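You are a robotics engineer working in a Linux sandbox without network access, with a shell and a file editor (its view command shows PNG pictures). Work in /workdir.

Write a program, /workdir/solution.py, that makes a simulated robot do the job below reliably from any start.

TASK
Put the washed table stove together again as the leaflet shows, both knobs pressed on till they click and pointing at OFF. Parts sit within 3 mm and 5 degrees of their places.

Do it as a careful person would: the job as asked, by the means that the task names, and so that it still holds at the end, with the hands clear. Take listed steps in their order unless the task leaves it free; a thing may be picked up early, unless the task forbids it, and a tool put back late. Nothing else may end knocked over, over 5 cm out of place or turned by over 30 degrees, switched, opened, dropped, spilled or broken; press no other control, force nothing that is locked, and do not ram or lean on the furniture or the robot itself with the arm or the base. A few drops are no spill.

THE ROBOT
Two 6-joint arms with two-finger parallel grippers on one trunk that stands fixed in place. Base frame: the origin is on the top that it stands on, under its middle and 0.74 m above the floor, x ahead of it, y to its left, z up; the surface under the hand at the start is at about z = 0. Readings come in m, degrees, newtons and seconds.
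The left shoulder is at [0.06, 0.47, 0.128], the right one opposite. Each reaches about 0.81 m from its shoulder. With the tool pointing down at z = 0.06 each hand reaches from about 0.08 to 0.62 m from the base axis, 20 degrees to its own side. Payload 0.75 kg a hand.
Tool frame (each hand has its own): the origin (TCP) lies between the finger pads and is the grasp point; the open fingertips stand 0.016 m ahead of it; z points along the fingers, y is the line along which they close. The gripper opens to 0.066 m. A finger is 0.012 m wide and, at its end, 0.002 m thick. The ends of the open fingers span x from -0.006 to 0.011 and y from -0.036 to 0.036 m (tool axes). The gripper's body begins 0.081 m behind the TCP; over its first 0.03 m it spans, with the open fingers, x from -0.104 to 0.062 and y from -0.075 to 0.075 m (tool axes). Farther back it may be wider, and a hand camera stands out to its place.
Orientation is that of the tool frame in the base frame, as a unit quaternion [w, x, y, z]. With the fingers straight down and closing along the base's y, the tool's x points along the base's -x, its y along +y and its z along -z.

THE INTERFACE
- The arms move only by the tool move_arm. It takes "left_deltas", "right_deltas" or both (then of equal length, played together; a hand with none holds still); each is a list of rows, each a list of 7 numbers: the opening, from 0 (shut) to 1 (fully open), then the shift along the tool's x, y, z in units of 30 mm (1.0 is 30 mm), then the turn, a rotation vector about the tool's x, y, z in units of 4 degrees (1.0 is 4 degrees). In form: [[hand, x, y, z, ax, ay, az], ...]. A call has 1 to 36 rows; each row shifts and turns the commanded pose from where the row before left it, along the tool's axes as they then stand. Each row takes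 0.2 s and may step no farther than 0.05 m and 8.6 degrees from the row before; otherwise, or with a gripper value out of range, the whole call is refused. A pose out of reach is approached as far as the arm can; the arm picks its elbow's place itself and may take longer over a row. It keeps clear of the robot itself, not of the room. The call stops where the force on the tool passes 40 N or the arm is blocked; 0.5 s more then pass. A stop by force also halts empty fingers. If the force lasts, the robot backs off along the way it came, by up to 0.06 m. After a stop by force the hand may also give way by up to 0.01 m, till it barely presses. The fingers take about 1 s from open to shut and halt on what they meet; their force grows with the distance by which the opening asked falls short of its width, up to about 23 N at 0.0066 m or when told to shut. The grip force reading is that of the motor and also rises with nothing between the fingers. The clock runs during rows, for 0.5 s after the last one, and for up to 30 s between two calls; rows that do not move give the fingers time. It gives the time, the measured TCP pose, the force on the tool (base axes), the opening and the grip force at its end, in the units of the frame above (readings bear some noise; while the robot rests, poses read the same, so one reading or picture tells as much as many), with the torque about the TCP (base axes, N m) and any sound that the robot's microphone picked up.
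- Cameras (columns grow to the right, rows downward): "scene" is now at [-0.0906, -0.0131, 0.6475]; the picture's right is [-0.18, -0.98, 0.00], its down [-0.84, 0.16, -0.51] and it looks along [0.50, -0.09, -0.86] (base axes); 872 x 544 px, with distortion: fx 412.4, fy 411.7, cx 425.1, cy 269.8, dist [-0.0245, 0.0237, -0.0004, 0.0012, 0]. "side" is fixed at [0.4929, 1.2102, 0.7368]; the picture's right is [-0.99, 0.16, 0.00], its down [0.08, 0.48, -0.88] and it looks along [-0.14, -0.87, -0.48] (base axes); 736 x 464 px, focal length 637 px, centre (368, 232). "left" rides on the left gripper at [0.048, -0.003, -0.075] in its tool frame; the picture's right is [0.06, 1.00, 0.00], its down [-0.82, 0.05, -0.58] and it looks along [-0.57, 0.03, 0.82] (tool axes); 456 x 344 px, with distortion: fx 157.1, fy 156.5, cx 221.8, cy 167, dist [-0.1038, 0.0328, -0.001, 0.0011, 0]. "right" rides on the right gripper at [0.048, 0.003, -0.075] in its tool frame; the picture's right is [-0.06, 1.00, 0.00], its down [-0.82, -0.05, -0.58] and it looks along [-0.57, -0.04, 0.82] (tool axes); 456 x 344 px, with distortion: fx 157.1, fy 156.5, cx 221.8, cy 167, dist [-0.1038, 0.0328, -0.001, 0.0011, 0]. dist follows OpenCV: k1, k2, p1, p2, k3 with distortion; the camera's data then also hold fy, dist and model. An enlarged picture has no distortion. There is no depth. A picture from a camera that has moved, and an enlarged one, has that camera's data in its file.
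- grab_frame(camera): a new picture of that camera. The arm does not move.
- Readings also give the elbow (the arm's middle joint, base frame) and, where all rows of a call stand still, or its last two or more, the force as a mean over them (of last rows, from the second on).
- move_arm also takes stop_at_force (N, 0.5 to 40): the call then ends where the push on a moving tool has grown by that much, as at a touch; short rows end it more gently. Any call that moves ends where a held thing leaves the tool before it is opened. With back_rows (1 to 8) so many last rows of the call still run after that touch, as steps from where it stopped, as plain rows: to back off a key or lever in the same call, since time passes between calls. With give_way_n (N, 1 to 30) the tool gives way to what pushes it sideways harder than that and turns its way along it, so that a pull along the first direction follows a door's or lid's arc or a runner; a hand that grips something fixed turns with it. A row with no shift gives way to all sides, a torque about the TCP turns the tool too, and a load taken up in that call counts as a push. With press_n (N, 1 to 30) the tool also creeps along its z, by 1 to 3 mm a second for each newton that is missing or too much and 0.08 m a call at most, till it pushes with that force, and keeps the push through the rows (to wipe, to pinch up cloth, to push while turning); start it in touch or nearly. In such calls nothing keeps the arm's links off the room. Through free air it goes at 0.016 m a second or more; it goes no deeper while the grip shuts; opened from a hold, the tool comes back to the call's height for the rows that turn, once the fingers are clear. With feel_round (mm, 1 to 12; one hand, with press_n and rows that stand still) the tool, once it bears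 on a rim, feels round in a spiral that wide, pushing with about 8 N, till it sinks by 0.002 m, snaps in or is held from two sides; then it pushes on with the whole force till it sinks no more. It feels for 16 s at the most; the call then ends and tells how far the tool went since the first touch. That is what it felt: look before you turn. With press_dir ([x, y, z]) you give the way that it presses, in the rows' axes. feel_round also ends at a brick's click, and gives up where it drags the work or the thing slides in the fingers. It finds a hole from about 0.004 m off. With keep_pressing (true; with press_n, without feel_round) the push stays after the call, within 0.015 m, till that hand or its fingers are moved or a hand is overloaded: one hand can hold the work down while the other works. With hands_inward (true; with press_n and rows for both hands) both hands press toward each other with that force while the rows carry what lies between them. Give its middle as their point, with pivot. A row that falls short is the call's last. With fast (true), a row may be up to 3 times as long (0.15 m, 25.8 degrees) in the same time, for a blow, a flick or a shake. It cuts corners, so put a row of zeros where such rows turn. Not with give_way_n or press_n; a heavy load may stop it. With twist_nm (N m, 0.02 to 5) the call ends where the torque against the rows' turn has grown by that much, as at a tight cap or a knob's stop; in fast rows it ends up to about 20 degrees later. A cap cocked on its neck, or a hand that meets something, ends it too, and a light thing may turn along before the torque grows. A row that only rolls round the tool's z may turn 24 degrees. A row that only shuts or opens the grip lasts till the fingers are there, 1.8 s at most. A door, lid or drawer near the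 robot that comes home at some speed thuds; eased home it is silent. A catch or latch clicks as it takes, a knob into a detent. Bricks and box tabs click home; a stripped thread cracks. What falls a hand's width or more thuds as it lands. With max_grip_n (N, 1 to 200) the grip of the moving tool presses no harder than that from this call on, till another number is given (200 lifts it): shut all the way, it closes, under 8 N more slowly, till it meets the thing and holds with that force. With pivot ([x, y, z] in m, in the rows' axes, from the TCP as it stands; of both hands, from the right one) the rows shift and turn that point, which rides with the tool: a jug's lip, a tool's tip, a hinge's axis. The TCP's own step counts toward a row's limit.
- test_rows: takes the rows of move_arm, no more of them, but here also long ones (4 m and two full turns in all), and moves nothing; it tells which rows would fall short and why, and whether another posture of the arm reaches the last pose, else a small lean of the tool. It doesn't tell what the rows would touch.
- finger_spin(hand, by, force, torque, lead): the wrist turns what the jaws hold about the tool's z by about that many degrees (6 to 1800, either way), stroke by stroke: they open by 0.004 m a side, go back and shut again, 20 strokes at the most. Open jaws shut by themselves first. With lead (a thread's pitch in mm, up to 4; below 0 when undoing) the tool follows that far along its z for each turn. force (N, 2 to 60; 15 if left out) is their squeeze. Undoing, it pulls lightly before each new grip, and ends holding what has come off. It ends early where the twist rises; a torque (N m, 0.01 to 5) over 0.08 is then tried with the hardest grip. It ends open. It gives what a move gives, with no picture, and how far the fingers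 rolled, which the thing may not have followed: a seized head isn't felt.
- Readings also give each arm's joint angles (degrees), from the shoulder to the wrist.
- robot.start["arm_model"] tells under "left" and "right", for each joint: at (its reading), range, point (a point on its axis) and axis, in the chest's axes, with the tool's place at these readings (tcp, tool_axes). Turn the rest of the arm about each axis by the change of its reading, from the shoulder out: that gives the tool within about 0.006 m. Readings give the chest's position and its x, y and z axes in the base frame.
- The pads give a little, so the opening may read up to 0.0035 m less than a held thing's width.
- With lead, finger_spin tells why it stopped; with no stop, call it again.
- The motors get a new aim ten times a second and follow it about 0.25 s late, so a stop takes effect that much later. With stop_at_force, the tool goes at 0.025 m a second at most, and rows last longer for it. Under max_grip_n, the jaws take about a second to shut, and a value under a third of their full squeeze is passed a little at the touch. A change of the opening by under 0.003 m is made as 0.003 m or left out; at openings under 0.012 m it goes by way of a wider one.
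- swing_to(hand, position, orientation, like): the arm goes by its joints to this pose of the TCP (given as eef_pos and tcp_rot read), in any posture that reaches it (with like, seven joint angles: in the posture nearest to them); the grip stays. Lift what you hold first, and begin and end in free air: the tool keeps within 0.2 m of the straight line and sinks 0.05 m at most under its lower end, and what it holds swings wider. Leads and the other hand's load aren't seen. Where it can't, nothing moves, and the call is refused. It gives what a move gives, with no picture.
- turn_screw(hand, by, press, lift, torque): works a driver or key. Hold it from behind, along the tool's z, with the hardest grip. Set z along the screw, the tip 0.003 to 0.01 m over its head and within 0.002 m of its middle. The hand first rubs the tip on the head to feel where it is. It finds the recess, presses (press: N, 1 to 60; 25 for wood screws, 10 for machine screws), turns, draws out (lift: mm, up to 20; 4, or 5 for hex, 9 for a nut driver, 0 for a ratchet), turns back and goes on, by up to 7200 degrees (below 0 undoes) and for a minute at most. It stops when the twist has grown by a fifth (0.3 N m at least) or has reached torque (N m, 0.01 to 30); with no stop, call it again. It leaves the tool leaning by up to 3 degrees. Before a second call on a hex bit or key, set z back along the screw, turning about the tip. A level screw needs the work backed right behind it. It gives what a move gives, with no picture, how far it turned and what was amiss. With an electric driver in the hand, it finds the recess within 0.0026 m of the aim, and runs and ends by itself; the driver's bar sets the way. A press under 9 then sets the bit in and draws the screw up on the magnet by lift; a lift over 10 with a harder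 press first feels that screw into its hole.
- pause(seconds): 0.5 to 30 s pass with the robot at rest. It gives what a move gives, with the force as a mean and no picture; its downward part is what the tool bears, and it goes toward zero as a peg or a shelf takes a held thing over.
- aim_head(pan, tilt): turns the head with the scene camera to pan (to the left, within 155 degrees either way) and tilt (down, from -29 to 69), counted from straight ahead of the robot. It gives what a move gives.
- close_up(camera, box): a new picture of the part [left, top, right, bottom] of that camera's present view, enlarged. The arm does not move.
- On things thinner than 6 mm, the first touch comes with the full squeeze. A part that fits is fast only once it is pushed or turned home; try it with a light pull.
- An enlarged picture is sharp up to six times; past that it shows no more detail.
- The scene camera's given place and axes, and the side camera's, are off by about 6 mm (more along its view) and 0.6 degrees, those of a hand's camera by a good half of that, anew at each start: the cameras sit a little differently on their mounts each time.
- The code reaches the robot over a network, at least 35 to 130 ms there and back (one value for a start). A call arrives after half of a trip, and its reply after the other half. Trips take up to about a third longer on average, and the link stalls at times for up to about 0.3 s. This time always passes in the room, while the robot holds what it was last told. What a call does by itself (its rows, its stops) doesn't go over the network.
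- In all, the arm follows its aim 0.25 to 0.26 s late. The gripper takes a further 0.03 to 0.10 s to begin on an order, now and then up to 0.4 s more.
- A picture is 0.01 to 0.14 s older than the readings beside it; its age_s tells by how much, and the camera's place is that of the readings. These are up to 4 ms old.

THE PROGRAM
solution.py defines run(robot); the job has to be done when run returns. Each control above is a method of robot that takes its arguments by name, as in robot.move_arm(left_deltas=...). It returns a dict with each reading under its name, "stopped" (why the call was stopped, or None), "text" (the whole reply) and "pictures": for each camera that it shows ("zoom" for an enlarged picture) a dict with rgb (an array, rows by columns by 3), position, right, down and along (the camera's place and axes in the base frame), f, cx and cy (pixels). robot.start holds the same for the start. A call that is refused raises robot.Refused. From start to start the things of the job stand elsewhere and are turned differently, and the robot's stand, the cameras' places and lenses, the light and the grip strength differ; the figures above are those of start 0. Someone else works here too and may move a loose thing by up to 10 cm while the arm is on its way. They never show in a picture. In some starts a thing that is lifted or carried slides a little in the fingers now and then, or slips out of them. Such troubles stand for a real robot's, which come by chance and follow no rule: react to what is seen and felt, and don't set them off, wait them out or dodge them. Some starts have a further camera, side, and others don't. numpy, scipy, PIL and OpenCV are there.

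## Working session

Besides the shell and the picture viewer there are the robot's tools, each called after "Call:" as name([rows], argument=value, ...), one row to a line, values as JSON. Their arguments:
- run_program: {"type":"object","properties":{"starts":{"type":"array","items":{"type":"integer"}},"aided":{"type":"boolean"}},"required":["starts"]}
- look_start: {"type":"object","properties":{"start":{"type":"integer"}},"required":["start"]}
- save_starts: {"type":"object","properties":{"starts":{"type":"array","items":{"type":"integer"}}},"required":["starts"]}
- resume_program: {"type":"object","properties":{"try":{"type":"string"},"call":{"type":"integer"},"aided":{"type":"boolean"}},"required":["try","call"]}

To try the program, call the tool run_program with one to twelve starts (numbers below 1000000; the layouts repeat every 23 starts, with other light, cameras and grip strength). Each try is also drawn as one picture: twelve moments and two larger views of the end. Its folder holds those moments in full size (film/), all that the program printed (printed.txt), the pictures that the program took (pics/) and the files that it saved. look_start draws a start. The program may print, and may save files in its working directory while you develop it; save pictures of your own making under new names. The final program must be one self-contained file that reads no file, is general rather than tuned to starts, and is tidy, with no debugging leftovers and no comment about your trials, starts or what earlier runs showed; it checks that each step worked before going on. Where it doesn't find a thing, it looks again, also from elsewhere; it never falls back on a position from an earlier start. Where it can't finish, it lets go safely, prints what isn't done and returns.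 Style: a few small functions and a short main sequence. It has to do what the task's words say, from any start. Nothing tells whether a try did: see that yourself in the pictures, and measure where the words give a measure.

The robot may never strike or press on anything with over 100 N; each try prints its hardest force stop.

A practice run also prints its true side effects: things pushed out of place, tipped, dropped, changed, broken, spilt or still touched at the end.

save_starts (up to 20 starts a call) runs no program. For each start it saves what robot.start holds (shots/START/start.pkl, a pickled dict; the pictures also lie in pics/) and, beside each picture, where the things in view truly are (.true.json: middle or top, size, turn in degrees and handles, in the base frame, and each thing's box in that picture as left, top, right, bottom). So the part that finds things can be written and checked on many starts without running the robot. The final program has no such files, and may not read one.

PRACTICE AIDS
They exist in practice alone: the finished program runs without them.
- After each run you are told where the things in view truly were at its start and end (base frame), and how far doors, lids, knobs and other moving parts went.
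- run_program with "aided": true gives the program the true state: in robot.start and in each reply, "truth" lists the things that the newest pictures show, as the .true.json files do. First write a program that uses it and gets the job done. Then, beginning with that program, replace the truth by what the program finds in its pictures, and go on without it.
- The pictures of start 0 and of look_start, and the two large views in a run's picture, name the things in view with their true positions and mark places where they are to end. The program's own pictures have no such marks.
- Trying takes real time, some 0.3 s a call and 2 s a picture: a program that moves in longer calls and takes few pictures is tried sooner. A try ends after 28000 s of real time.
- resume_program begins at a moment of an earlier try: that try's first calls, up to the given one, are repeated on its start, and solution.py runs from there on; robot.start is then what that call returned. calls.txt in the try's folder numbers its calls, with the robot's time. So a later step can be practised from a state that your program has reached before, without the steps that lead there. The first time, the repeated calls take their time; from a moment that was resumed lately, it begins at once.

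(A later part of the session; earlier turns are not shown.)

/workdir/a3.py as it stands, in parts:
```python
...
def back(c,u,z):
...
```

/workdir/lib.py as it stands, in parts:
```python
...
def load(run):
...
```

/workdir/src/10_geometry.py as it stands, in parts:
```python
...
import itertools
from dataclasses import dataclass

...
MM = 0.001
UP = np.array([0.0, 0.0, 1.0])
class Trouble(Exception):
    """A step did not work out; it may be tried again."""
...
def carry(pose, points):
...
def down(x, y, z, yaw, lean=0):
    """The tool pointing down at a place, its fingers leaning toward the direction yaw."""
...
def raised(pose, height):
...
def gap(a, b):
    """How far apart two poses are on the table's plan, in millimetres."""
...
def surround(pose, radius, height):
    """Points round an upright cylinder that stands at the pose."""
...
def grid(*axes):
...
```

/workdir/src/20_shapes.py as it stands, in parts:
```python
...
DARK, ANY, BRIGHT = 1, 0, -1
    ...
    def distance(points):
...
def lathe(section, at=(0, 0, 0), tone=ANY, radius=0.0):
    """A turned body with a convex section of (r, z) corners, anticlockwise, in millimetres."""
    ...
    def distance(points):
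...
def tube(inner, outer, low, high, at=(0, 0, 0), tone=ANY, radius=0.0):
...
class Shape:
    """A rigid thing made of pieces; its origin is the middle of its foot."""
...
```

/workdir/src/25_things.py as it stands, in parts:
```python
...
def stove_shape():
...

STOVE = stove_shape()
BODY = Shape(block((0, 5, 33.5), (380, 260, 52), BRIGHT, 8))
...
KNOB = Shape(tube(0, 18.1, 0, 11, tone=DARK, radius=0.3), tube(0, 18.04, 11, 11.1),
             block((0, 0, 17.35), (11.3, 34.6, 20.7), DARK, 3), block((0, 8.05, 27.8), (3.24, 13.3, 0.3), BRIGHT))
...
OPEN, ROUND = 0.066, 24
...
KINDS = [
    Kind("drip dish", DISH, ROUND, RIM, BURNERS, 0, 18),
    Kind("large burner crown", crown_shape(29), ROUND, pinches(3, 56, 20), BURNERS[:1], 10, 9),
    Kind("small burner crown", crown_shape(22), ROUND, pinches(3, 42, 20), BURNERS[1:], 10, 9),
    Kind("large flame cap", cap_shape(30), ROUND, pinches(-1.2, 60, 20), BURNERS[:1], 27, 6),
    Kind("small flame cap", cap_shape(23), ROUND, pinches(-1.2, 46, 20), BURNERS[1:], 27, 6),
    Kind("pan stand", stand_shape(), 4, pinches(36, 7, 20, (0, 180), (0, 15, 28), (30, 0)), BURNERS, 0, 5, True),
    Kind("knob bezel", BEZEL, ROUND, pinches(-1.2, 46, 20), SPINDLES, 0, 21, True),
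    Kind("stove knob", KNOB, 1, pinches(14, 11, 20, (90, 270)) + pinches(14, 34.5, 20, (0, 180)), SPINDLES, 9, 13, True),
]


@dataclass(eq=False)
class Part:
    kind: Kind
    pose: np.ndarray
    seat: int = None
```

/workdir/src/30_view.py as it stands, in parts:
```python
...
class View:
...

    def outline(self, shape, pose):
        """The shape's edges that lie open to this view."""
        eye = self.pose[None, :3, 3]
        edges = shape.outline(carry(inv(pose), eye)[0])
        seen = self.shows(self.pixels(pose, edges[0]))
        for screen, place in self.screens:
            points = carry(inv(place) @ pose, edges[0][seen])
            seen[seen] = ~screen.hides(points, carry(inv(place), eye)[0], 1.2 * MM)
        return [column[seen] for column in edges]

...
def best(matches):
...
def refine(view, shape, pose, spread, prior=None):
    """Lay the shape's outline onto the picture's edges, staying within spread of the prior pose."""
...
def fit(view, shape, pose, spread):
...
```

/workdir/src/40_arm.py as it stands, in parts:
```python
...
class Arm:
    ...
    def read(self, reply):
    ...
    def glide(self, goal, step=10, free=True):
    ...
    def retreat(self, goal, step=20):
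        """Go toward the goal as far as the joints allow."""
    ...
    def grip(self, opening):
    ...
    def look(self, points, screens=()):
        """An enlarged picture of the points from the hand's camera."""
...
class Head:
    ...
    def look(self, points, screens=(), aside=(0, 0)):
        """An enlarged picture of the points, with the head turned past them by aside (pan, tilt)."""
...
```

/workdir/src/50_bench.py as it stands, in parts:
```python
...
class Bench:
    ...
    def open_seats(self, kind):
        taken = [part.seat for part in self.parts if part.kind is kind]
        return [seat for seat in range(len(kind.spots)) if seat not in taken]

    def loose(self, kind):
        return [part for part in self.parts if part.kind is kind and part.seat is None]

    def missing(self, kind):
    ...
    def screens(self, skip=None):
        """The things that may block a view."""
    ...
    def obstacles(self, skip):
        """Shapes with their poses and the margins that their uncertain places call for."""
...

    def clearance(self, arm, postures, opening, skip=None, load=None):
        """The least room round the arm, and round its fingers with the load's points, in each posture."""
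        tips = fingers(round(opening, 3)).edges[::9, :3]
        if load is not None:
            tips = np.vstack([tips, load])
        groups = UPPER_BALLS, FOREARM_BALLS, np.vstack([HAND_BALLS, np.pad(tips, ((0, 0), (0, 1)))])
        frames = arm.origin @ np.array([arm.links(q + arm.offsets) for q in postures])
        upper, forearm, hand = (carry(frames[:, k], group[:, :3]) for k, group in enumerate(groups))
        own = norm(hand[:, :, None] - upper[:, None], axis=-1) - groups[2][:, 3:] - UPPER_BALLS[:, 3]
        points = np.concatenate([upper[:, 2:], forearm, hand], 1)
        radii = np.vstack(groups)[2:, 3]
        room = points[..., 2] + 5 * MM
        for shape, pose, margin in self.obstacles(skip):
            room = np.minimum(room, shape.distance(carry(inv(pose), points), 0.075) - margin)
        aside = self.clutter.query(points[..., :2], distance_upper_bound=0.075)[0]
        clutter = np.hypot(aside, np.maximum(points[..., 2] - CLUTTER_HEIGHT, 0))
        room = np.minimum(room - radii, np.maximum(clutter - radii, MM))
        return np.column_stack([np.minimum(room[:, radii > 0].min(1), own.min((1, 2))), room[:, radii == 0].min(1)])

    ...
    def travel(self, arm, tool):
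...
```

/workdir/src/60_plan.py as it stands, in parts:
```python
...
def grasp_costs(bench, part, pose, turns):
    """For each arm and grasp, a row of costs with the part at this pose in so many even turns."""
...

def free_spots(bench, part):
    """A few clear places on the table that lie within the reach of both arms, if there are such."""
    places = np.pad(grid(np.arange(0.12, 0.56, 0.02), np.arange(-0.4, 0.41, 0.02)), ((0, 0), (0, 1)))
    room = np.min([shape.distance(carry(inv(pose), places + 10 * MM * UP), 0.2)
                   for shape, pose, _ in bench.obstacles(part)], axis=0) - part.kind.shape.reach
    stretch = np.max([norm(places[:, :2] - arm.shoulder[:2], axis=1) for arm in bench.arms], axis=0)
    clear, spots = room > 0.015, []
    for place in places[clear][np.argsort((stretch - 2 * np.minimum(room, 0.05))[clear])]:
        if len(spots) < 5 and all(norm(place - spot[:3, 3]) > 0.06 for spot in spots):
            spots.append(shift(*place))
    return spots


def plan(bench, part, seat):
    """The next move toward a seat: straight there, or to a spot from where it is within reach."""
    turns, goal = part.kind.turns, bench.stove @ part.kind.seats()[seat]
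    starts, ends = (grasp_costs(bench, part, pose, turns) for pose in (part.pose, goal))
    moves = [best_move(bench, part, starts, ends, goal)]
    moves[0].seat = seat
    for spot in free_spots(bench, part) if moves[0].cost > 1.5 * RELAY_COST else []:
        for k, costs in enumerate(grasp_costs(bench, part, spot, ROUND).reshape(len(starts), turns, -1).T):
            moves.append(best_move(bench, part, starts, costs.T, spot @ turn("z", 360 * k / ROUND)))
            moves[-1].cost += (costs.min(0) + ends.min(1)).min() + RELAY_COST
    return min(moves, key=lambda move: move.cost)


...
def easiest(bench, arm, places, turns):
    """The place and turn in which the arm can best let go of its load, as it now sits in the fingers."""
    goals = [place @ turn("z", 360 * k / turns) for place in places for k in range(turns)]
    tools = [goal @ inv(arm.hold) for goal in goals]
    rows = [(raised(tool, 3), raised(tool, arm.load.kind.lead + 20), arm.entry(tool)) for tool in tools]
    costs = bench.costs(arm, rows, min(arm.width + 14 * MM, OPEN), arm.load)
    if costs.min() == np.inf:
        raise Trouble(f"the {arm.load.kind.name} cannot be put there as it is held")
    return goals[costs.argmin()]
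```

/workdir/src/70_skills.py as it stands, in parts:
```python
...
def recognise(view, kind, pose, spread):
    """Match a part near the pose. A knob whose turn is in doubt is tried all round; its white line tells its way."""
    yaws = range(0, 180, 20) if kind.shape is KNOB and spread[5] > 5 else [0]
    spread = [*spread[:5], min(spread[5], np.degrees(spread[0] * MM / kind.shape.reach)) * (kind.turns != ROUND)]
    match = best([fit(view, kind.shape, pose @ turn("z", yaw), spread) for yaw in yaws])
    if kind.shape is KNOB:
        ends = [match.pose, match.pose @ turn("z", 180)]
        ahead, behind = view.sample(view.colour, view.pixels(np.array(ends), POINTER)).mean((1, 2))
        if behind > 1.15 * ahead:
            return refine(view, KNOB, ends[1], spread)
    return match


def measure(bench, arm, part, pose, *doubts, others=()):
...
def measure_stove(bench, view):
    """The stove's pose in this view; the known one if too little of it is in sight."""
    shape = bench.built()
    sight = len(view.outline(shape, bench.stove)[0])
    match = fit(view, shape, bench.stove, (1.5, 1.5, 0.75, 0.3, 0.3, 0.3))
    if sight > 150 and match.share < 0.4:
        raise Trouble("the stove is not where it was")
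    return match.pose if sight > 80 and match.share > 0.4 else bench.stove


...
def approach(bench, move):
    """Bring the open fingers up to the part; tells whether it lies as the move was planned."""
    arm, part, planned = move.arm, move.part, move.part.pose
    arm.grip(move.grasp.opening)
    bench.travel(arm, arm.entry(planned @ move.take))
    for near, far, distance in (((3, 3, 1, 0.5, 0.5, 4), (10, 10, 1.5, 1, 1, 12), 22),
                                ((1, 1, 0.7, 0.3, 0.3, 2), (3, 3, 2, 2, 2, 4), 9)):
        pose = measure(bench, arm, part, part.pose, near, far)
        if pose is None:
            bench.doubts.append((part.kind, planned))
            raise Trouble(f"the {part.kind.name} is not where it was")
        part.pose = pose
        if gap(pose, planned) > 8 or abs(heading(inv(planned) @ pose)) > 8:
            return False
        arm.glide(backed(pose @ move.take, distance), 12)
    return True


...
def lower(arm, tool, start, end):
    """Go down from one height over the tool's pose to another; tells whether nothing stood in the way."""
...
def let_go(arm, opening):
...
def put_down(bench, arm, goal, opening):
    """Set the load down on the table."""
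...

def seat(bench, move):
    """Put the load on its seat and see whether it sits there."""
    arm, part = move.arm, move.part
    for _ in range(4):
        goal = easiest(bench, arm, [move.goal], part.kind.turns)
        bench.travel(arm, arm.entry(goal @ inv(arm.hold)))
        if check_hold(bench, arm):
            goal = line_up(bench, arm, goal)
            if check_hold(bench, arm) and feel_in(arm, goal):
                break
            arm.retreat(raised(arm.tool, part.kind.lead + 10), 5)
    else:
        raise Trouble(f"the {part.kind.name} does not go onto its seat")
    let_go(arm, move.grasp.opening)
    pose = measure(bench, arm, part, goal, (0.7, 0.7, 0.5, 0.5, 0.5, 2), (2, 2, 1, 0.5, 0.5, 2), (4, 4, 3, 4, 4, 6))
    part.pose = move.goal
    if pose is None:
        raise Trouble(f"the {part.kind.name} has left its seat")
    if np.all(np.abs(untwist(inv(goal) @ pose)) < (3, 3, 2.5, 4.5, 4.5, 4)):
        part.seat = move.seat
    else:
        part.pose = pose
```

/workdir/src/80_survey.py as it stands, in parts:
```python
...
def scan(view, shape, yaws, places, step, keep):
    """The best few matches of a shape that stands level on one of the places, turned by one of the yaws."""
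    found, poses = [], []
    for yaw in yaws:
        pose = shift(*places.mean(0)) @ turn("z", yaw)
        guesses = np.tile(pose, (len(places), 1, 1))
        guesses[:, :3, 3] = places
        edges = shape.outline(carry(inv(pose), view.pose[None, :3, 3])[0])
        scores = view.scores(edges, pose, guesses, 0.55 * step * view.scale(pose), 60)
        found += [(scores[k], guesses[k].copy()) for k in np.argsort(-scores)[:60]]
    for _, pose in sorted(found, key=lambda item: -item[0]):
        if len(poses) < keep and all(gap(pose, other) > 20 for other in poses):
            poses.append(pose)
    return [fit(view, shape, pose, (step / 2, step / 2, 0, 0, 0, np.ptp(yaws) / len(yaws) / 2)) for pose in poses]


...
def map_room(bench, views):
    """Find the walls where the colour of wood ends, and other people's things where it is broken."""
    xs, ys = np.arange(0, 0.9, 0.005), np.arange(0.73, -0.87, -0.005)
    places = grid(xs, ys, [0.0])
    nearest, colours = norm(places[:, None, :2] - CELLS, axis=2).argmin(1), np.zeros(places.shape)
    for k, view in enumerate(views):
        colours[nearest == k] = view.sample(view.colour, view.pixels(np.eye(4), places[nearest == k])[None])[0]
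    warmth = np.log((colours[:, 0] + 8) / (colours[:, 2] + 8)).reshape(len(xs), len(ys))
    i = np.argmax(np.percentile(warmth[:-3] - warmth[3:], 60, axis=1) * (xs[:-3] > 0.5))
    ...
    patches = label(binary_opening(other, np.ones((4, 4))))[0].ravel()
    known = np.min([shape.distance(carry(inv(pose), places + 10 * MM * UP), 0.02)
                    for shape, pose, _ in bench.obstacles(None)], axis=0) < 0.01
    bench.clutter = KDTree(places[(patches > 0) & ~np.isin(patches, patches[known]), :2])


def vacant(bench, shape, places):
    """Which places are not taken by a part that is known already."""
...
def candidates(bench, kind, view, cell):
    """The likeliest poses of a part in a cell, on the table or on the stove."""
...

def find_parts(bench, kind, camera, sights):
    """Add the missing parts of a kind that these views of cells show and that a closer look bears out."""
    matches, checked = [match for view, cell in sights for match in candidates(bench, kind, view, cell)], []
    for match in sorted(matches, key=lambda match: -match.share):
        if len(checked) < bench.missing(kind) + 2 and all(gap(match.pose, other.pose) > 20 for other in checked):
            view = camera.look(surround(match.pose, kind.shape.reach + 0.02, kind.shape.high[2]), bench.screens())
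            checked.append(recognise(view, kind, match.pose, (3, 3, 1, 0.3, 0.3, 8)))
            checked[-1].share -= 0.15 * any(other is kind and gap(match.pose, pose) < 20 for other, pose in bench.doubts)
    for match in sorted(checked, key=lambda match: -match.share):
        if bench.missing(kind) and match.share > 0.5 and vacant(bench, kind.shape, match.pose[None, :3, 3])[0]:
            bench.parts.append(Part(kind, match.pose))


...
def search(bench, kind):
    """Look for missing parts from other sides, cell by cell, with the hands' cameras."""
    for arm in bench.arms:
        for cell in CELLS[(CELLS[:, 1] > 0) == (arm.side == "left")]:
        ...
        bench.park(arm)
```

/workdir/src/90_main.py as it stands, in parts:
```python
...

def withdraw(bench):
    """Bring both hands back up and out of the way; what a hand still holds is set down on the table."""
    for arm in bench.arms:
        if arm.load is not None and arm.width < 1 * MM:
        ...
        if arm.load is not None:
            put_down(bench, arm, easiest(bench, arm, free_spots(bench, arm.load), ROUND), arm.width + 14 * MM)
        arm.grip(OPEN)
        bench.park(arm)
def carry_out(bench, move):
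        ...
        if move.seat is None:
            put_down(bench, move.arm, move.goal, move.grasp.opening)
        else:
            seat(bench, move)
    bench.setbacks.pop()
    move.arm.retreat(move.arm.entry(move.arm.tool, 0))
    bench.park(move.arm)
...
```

```bash
cd /workdir && rm -rf src_old4 && cp -r src src_old4 && python3 - <<'E'
def sub(p,a,b):
    s=open('src/'+p).read(); assert s.count(a)==1,(p,a,s.count(a)); open('src/'+p,'w').write(s.replace(a,b))
sub('10_geometry.py','from dataclasses import dataclass','from dataclasses import dataclass, replace')
sub('25_things.py','''STOVE = stove_shape()''','''def upturned_cap_shape(r):
    return Shape(lathe([(0, 0), (r / 2, 0.6), (r, 2.4), (r, 10), (0, 10)], tone=DARK, radius=1),
                 tube(0, r - 8.3, 9.9, 10.1, tone=DARK))


STOVE = stove_shape()''')
sub('25_things.py','SPINDLES, 0, 21, True)','SPINDLES, 0, 10, True)')
sub('25_things.py''','''SPINDLES, 9, 13, True),
]
''','''SPINDLES, 9, 13, True),
]
UPTURNED = {kind: replace(kind, shape=upturned_cap_shape(r)) for kind, r in zip(KINDS[3:5], (30, 23))}
''')
sub('25_things.py','''    seat: int = None
''','''    seat: int = None

    @property
    def upturned(self):
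        return self.kind in UPTURNED.values()
''')
sub('30_view.py','''    def outline(self, shape, pose):
        """The shape's edges that lie open to this view."""
        eye = self.pose[None, :3, 3]
        edges = shape.outline(carry(inv(pose), eye)[0])
''','''    def eye(self, pose):
        """The camera's place in the pose's axes."""
        return (inv(pose) @ self.pose)[:3, 3]

    def outline(self, shape, pose):
        """The shape's edges that lie open to this view."""
        edges = shape.outline(self.eye(pose))
''')
sub('30_view.py','carry(inv(place), eye)[0], 1.2 * MM)','self.eye(place), 1.2 * MM)')
sub('80_survey.py','shape.outline(carry(inv(pose), view.pose[None, :3, 3])[0])','shape.outline(view.eye(pose))')
sub('50_bench.py','if part.kind is kind and part.seat is None]','if part.kind.name == kind.name and part.seat is None]')
sub('60_plan.py','''def free_spots(bench, part):
    """A few clear places on the table that lie within the reach of both arms, if there are such."""
    places = np.pad(grid(np.arange(0.12, 0.56, 0.02), np.arange(-0.4, 0.41, 0.02)), ((0, 0), (0, 1)))
    room = np.min([shape.distance(carry(inv(pose), places + 10 * MM * UP), 0.2)
                   for shape, pose, _ in bench.obstacles(part)], axis=0) - part.kind.shape.reach
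    stretch = np.max([norm(places[:, :2] - arm.shoulder[:2], axis=1) for arm in bench.arms], axis=0)
    clear, spots = room > 0.015, []
    for place in places[clear][np.argsort((stretch - 2 * np.minimum(room, 0.05))[clear])]:
''','''def free_spots(bench, part, arms):
    """A few clear places on the table that are handy for these arms."""
    places = grid(np.arange(0.12, 0.56, 0.02), np.arange(-0.6, 0.61, 0.02), [0.0])
    room = np.minimum(bench.free_room(places, part), bench.clutter.query(places[:, :2])[0]) - part.kind.shape.reach
    stretch = np.max([abs(norm(places[:, :2] - arm.shoulder[:2], axis=1) - 0.35) for arm in arms], axis=0)
    clear, spots = room > 0.015, []
    for place in places[clear][np.argsort((stretch - 2 * np.minimum(room, 0.05))[clear])]:
''')
sub('50_bench.py','''    def clearance(self''','''    def free_room(self, places, skip=None):
        """How far places on the table are from the nearest known thing."""
        return np.min([shape.distance(carry(inv(pose), places + 10 * MM * UP), 0.2)
                       for shape, pose, _ in self.obstacles(skip)], axis=0)

    def clearance(self''')
sub('80_survey.py','''    known = np.min([shape.distance(carry(inv(pose), places + 10 * MM * UP), 0.02)
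                    for shape, pose, _ in bench.obstacles(None)], axis=0) < 0.01
    bench.clutter = KDTree(places[(patches > 0) & ~np.isin(patches, patches[known]), :2])''','''    known = patches[bench.free_room(places) < 0.01]
    bench.clutter = KDTree(places[(patches > 0) & ~np.isin(patches, known), :2])''')
sub('60_plan.py','''    """The next move toward a seat: straight there, or to a spot from where it is within reach."""
    turns, goal = part.kind.turns, bench.stove @ part.kind.seats()[seat]
    starts, ends = (grasp_costs(bench, part, pose, turns) for pose in (part.pose, goal))
''','''    """The next move toward a seat: straight there, or to a spot from where it is within reach.

    A part that lies upside down is first to be tipped over, which takes a grasp that leans far back.
    """
    turns, goal = part.kind.turns, bench.stove @ part.kind.seats()[seat]
    starts, ends = (grasp_costs(bench, part, pose, turns) for pose in (part.pose, goal))
    if part.upturned:
        ends[:] = [[0 if grasp.tool[0, 2] < -0.55 else np.inf] for grasp in part.kind.grasps] * len(bench.arms)
''')
sub('60_plan.py','free_spots(bench, part) if','free_spots(bench, part, bench.arms) if')
sub('70_skills.py','''        if behind > 1.15 * ahead:
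            return refine(view, KNOB, ends[1], spread)
    return match
''','''        if behind > 1.15 * ahead:
            match = refine(view, KNOB, ends[1], spread)
    whole = len(kind.shape.outline(view.eye(match.pose))[0])
    return replace(match, share=min(match.share, match.count / (0.6 * whole)))
''')
sub('70_skills.py','''    """Match a part near the pose. A knob whose turn is in doubt is tried all round; its white line tells its way."""''','''    """Match a part near the pose; an outline that is mostly hidden counts for little.

    A knob whose turn is in doubt is tried all round; its white line tells its way.
    """''')
sub('70_skills.py','''    match = fit(view, shape, bench.stove, (1.5, 1.5, 0.75, 0.3, 0.3, 0.3))
''','''    match = best([fit(view, shape, bench.stove, (side, side, 0.75, 0.3, 0.3, 0.3)) for side in (0.7, 1.1, 1.5)])
''')
sub('70_skills.py','bench.doubts.append((part.kind, planned))','bench.doubts.append((part.kind.name, planned))')
sub('70_skills.py','''def seat(bench, move):''','''def tip_over(bench, arm):
    """Hold an upturned load on its edge, past the vertical, just over a free spot; let it sink right side up."""
    spots = free_spots(bench, arm.load, [arm])
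    tools = [down(*spot[:2, 3], 0.044, yaw, 72) for spot in spots for yaw in range(0, 360, 15)]
    costs = bench.costs(arm, [(tool, raised(tool, 110)) for tool in tools], OPEN, arm.load)
    if not np.isfinite(costs).any():
        raise Trouble(f"there is no room to tip the {arm.load.kind.name} over")
    tool = tools[costs.argmin()]
    bench.travel(arm, raised(tool, 110))
    arm.glide(raised(tool, 25))
    lower(arm, tool, 25, 0)
    arm.grip(OPEN)
    arm.load = None
    arm.retreat(raised(tool, 110))


def seat(bench, move):''')
sub('80_survey.py','''def find_parts(bench, kind, camera, sights):
    """Add the missing parts of a kind that these views of cells show and that a closer look bears out."""
    matches, checked = [match for view, cell in sights for match in candidates(bench, kind, view, cell)], []
    for match in sorted(matches, key=lambda match: -match.share):
        if len(checked) < bench.missing(kind) + 2 and all(gap(match.pose, other.pose) > 20 for other in checked):
            view = camera.look(surround(match.pose, kind.shape.reach + 0.02, kind.shape.high[2]), bench.screens())
            checked.append(recognise(view, kind, match.pose, (3, 3, 1, 0.3, 0.3, 8)))
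            checked[-1].share -= 0.15 * any(other is kind and gap(match.pose, pose) < 20 for other, pose in bench.doubts)
    for match in sorted(checked, key=lambda match: -match.share):
        if bench.missing(kind) and match.share > 0.5 and vacant(bench, kind.shape, match.pose[None, :3, 3])[0]:
            bench.parts.append(Part(kind, match.pose))
''','''def inspect(bench, kind, camera, pose, spread):
    """Take a closer look at a likely part; gives how sure it is, and the part as it lies."""
    view = camera.look(surround(pose, kind.shape.reach + 0.02, kind.shape.high[2]), bench.screens())
    match = recognise(view, kind, pose, spread)
    if kind in UPTURNED:
        other = recognise(view, UPTURNED[kind], pose, spread)
        if other.share + 0.1 > match.share:
            kind, match = UPTURNED[kind], other
    doubted = any(name == kind.name and gap(pose, place) < 20 for name, place in bench.doubts)
    return match.share - 0.15 * doubted, Part(kind, match.pose)


def accept(bench, findings):
    for share, part in sorted(findings, key=lambda finding: -finding[0]):
        if bench.missing(part.kind) and share > 0.5 and vacant(bench, part.kind.shape, part.pose[None, :3, 3])[0]:
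            bench.parts.append(part)


def find_parts(bench, kind, camera, sights):
    """Add the missing parts of a kind that these views of cells show and that a closer look bears out."""
    matches, findings = [match for view, cell in sights for match in candidates(bench, kind, view, cell)], []
    for match in sorted(matches, key=lambda match: -match.share):
        if len(findings) < bench.missing(kind) + 2 and all(gap(match.pose, part.pose) > 20 for _, part in findings):
            findings.append(inspect(bench, kind, camera, match.pose, (3, 3, 1, 0.3, 0.3, 8)))
    accept(bench, findings)
''')
sub('50_bench.py','taken = [part.seat for part in self.parts if part.kind is kind]','taken = [part.seat for part in self.parts if part.kind.name == kind.name]')
sub('80_survey.py','''    """Look for missing parts from other sides, cell by cell, with the hands' cameras."""
''','''    """Look for missing parts round their seats, then from other sides, cell by cell, with the hands' cameras."""
    seats = [bench.stove @ kind.seats()[seat] for seat in bench.open_seats(kind)]
    accept(bench, [inspect(bench, kind, bench.head, pose, (5, 5, 3, 5, 5, 8)) for pose in seats])
''')
sub('90_main.py','''def withdraw(bench):
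    """Bring both hands back up and out of the way; what a hand still holds is set down on the table."""
''','''def unload(bench, arm):
    """Set down what the hand holds: on a free spot if it gets there, else right below."""
    opening = arm.width + 14 * MM
    try:
        put_down(bench, arm, easiest(bench, arm, free_spots(bench, arm.load, [arm]), ROUND), opening)
    except Trouble:
        if arm.load is not None and arm.width > 1 * MM:
            lower(arm, arm.tool, 0, -arm.tool[2, 3] / MM)
            let_go(arm, opening)
        raise


def withdraw(bench):
    """Bring both hands back up and out of the way, empty."""
''')
sub('90_main.py','''            put_down(bench, arm, easiest(bench, arm, free_spots(bench, arm.load), ROUND), arm.width + 14 * MM)
''','''            unload(bench, arm)
''')
sub('90_main.py','''            put_down(bench, move.arm, move.goal, move.grasp.opening)
        else:''','''            put_down(bench, move.arm, move.goal, move.grasp.opening)
        elif move.part.upturned:
            tip_over(bench, move.arm)
            raise Trouble(f"the {move.part.kind.name} had to be tipped over")
        else:''')
sub('60_plan.py','if costs.min() == np.inf:','if not np.isfinite(costs).any():')
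E
grep -n "KINDS.index\|KINDS\[k\]\|kind.name" trace.py lib.py | cut -c1-120
```

```text
trace.py:28:    m=_recognise(view,kind,pose,spread); LOG.append((view.n,kind.name,view.pose.copy(),pose,m.pose,m.share,m
trace.py:29:    if sys._getframe(1).f_code.co_name=='find_parts': note('  see',kind.name,f'{m.share:.2f} {m.count}','at'
trace.py:34:    note(' ',{'seat':'rest','check_hold':'hold'}.get(who,who),part.kind.name,'/'.join(f'{m.share:.2f}'+'*'*(
trace.py:46:    if not ok: note('  blocked',arm.load.kind.name,(arm.tool-tool)[:3,3]*1000)
trace.py:50:    return dict(stove=b.stove,parts=[(KINDS.index(p.kind),p.pose,p.seat) for p in b.parts],head=b.head.mount
trace.py:53:    b.stove=st['stove']; b.parts=[Part(KINDS[k],p,s) for k,p,s in st['parts']]; b.head.mount=st['head']
trace.py:62:        TRACK.append(dict(n=now(),side=self.side,q0=q0,goal=path[-1],q=self.joints,cmd=self.command,bias=b0,
trace.py:68:    note('====',kind.name,m.arm.side,f'cost {m.cost:.1f} grasp',kind.grasps.index(m.grasp),'seat',m.seat,'fr
lib.py:36:    b.stove=st['stove']; b.parts=[Part(KINDS[k],p,s) for k,p,s in st['parts']]; b.head.mount=st['head']
```

```bash
cd /workdir && ls && wc -l src/* && cat build.sh && cat trace.py && cat rec.py && cat lib.py
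```

```text
V.pkl
V2.pkl
__pycache__
a1.py
a10.py
a11.py
a12.py
a13.py
a14.py
a15.py
a16.py
a17.py
a18.py
a19.py
a2.py
a20.py
a21.py
a22.py
a23.py
a24.py
a25.py
a26.py
a27.py
a28.py
a29.py
a3.py
a30.py
a31.py
a32.py
a33.py
a34.py
a35.py
a36.py
a37.py
a38.py
a39.py
a4.py
a40.py
a41.py
a42.py
a43.py
a44.py
a45.py
a46.py
a47.py
a48.py
a49.py
a5.py
a50.py
a51.py
a52.py
a53.py
a54.py
a55.py
a56.py
a57.py
a58.py
a6.py
a7.py
a8.py
a9.py
ba.py
ba2.py
ba3.py
build.sh
dev.py
ev.py
fing.pkl
heads.pkl
kin.py
lib.py
m.py
pics
rec.py
rep.sh
runs
seg.sh
sh.py
sh2.py
shots
solution.py
src
src_old1
src_old2
src_old3
src_old4
start0
t1.py
t2.py
t3.py
t4.py
t5.py
t6.py
t7.py
t8.py
t9.py
trace.py
v
vis0.py
  109 src/10_geometry.py
  122 src/20_shapes.py
  128 src/25_things.py
  154 src/30_view.py
  195 src/40_arm.py
  129 src/50_bench.py
   88 src/60_plan.py
  204 src/70_skills.py
  154 src/80_survey.py
   83 src/90_main.py
 1366 total
#!/bin/bash
# build.sh [test main]  -> solution.py
cd /workdir; cat src/[0-9]*.py "$@" > solution.py; python3 -m py_compile solution.py
# dev only: logging wrappers
import sys
LOG=[]; ROB=[None]; STATES={}; TRACK=[]; VERBOSE=False
def now(): return len(ROB[0].log)-1
def note(*a): print(f"[{now()}]",*a,flush=True)
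_fit=fit; _View=View.__init__
def _init(self,picture,*a,**k):
    _View(self,picture,*a,**k); self.n=now()
View.__init__=_init
def shape_name(shape):
    for k in KINDS:
        if k.shape is shape: return k.name
    return {id(STOVE):'stove',id(BODY):'body',id(LEAFLET):'leaflet'}.get(id(shape),'fingers')
def versus(name,pose):
    T=[t for t in ROB[0].truth if t['name']==name]
    if not T: return ''
    t=min(T,key=lambda t:norm(t['centre'][:2]-pose[:2,3])); k=[k for k in KINDS if k.name==name][0]
    c=carry(pose,np.array([[0,0,t['size'][2]/2]]))[0]
    return f"err {(c-t['centre'])*1000} tilt {tilt(pose):.1f}/{t['tilt']}"+(f" yaw {wrap(heading(pose)-t['yaw'],360/k.turns):.1f}" if k.turns<5 else '')
def fit(view,shape,pose,spread):
    m=_fit(view,shape,pose,spread); caller=sys._getframe(1).f_code.co_name; up=sys._getframe(2).f_code.co_name
    if {'scan','recognise','find_stove','find_fingers','calibrate'}&{caller,up}: return m
    name='fingers' if caller=='find_fingers' else 'stove'; LOG.append((view.n,name,view.pose.copy(),pose,m.pose,m.share,m.count,spread))
    note('  fit',name,f'{m.share:.2f} {m.count}',untwist(inv(pose)@m.pose),'at',np.round(m.pose[:3,3]*1000).astype(int),f'{heading(m.pose):.1f}')
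    return m
_recognise=recognise; _measure=measure; SHARES=[]
def recognise(view,kind,pose,spread):
    m=_recognise(view,kind,pose,spread); LOG.append((view.n,kind.name,view.pose.copy(),pose,m.pose,m.share,m.count,spread)); SHARES.append(m)
    if sys._getframe(1).f_code.co_name=='find_parts': note('  see',kind.name,f'{m.share:.2f} {m.count}','at',np.round(m.pose[:3,3]*1000).astype(int),versus(kind.name,m.pose))
    return m
def measure(bench,arm,part,pose,*doubts,**kw):
    SHARES.clear(); p=_measure(bench,arm,part,pose,*doubts,**kw); q=pose if p is None else p; who=sys._getframe(1).f_code.co_name
    d=untwist(inv(arm.tool)@q@inv(pose)@arm.tool) if who=='check_hold' else untwist(inv(pose)@q)
    note(' ',{'seat':'rest','check_hold':'hold'}.get(who,who),part.kind.name,'/'.join(f'{m.share:.2f}'+'*'*(m.pose is p) for m in SHARES),d,'at',np.round(q[:3,3]*1000).astype(int),versus(part.kind.name,q),'FAILED' if p is None else '')
    return p
_ff=Arm.find_fingers; _cal=Arm.calibrate
def ff(self):
    g=_ff(self); c,m=g.share,g.pose; LOG.append((now(),'fingers',self.tool@self.mount,self.tool,self.tool@self.mount@inv(m),c,0,None))
    note('  fingers',f'{c:.2f}',untwist(self.mount@inv(m))); return g
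def cal(self,S):
    _cal(self,S); note('  calib',self.side,len(S),self.offsets,untwist(self.origin),'res',np.abs(untwist(np.array([self.mount@inv(c)@self.tool_at(q) for q,c in S]))).max(0))
Arm.find_fingers=ff; Arm.calibrate=cal
_lower=lower
def lower(arm,tool,start,end):
    ok=_lower(arm,tool,start,end)
    if not ok: note('  blocked',arm.load.kind.name,(arm.tool-tool)[:3,3]*1000)
    return ok
ARM_KEYS=('offsets','origin','bias','way','opening','hold','command','mount')
def state(b):
    return dict(stove=b.stove,parts=[(KINDS.index(p.kind),p.pose,p.seat) for p in b.parts],head=b.head.mount,room=[p for _,p in b.room],clutter=b.clutter.data,
      arms=[dict({k:getattr(a,k) for k in ARM_KEYS},load=None if a.load is None else b.parts.index(a.load)) for a in b.arms])
def restore(b,st):
    b.stove=st['stove']; b.parts=[Part(KINDS[k],p,s) for k,p,s in st['parts']]; b.head.mount=st['head']
    b.room=list(zip((LEAFLET,CORNER),st['room'])); b.clutter=KDTree(st['clutter'])
    for a,d in zip(b.arms,st['arms']):
        for k,v in d.items(): setattr(a,k,(None if v is None else b.parts[v]) if k=='load' else v)
_follow=Arm.follow
def follow(self,path,free=True):
    q0,b0,w0=self.joints,self.bias,self.way
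    try: _follow(self,path,free)
    finally:
        TRACK.append(dict(n=now(),side=self.side,q0=q0,goal=path[-1],q=self.joints,cmd=self.command,bias=b0,way0=w0,way=self.way,free=free,load=self.load and self.load.kind.name,path=np.array(path)))
        if VERBOSE or not free: note('    move',len(path),(self.tool-self.tool_at(path[-1]))[:3,3]*1000,'F',np.array(self.reply[self.side+'_ft_force']),f'w {self.width*1000:.1f}')
Arm.follow=follow
_next_move=next_move; _survey=survey; _carry_out=carry_out
def next_move(b,kind):
    STATES[now()]=state(b); t=time.process_time(); m=_next_move(b,kind)
    note('====',kind.name,m.arm.side,f'cost {m.cost:.1f} grasp',kind.grasps.index(m.grasp),'seat',m.seat,'from',np.round(m.part.pose[:3,3]*1000),f'cpu {time.process_time()-t:.1f}'); return m
def survey(b):
    t=time.process_time(); _survey(b); STATES[now()]=state(b)
    note('SURVEY missing',[k.name for k in KINDS if b.missing(k)],'corner',b.room[1][1][:2,3]*1000,f'cpu {time.process_time()-t:.0f}')
_run=run
def run(robot):
    robot=ROB[0]=Rec(robot); t=time.time()
    try: (globals().get('main') or _run)(robot)
    except Exception: traceback.print_exc(file=sys.stdout)
    finally: robot.save(fits=LOG,states=STATES,track=TRACK); note(f'END real {time.time()-t:.0f} cpu {time.process_time():.0f}'); print('\n'*3000)

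import pickle, time, traceback
class Rec:
    """dev only: records every call"""
    def __init__(s, robot):
        s._r=robot; s.start=robot.start; s.Refused=robot.Refused; s.log=[('start',{},robot.start)]; s.truth=[]
    def __getattr__(s, name):
        def call(**k):
            if len(s.log)>1000: raise RuntimeError('dev cap on calls')
            try: r=getattr(s._r,name)(**k)
            except s.Refused as e:
                s.log.append((name,k,dict(refused=str(e)))); raise
            r.setdefault('pictures',{}); r.setdefault('stopped',None); slim=dict(r); slim['pictures']={c:{a:b for a,b in p.items() if a!='rgb'} for c,p in r['pictures'].items()}
            s.log.append((name,k,slim))
            if r['pictures']: s.truth=r.get('truth') or []
            heard=[l for l in r['text'].split('\n') if l.startswith('heard')]
            if heard or r['stopped']: print(f'[{len(s.log)-1}] !!',heard,r['stopped'],flush=True)
            return r
        return call
    def save(s, **extra):
        pickle.dump((s.log,extra),open('log.pkl','wb'))
def truth_pose(t, z=None):
    P=shift(t['centre'][0],t['centre'][1],t['foot_top_z'][0] if z is None else z)@turn('z',t['yaw'])
    return P@shift(y=-.0135) if t['name']=='table stove' else P
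np.set_printoptions(precision=1,suppress=True,linewidth=170,floatmode='fixed',sign=' ')
import glob,sys,pickle,os
for f in sorted(glob.glob('/workdir/src/[0-9]*.py')): exec(compile(open(f).read(),f,'exec'))
exec(open('/workdir/rec.py').read())
from m import mont
def note(*a): print(*a)
def overlay(view,items,k=1):
    im=np.uint8(view.colour) if not hasattr(view,'rgb') else view.rgb
    im=cv2.resize(im,None,fx=k,fy=k,interpolation=cv2.INTER_CUBIC)
    for (shape,pose),col in zip(items,itertools.cycle([(0,255,0),(255,0,0),(0,128,255),(255,0,255)])):
        for u in view.pixels(pose,view.outline(shape,pose)[0]):
            cv2.circle(im,(int(((u[0]+.5)*k-.5)*16),int(((u[1]+.5)*k-.5)*16)),11,col,-1,cv2.LINE_AA,4)
    return im
class Pic(dict):
    def __missing__(s,k): return cv2.imread(s['file'])[...,::-1].copy()
def load(run):
    log,e=pickle.load(open(run+'/log.pkl','rb'))
    fs=[f for f in sorted(glob.glob(run+'/pics/*.png'),key=lambda f:int(os.path.basename(f).split('_')[0])) if not os.path.basename(f).startswith('000')]
    ps=[(r['pictures'],c) for _,_,r in log[1:] for c in r.get('pictures',{})]
    if ps and 'rgb' not in ps[0][0][ps[0][1]]:
        assert len(fs)==len(ps),(len(fs),len(ps))
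        for (d,c),f in zip(ps,fs): d[c]=Pic(d[c],file=f)
    return log,e
def get_view(log,n,pose,screens=()):
    p=log[n][2]['pictures']['zoom']; v=View(p,pose,screens); v.rgb=p['rgb']; return v
SHAPES={**{k.name:k.shape for k in KINDS},'stove':STOVE,'body':BODY,'leaflet':LEAFLET}
def show_calls(run,ns,out='v/a.png',cols=3,w=608):
    log,e=load(run); ims=[]
    for n in ns:
        F=[f for f in e['fits'] if f[0]==n and f[1] in SHAPES]
        if F: v=get_view(log,n,F[0][2]); ims.append(overlay(v,[(SHAPES[f[1]],f[4]) for f in F],2 if v.size[0]<600 else 1))
        else: ims.append(log[n][2]['pictures']['zoom']['rgb'])
    mont(ims,out,cols,w,ns)
class R: pass
def bench_at(run,n=None):
    log,e=load(run); r=R(); r.start=log[0][2]; b=Bench(r); st=e['states'][max(e['states']) if n is None else n]
    b.stove=st['stove']; b.parts=[Part(KINDS[k],p,s) for k,p,s in st['parts']]; b.head.mount=st['head']
    b.room=list(zip((LEAFLET,CORNER),st['room'])); b.clutter=KDTree(st['clutter'])
    for a,d in zip(b.arms,st['arms']):
        for k,v in d.items(): setattr(a,k,(None if v is None else b.parts[v]) if k=='load' else v)
    return b,log,e
def all_truth(log,upto=None):
    T={}
    for n,k,r in log[:upto]:
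        for t in (r.get('truth') or []): T[t['name'],tuple(t['centre'])]=t
    return list(T.values())
```

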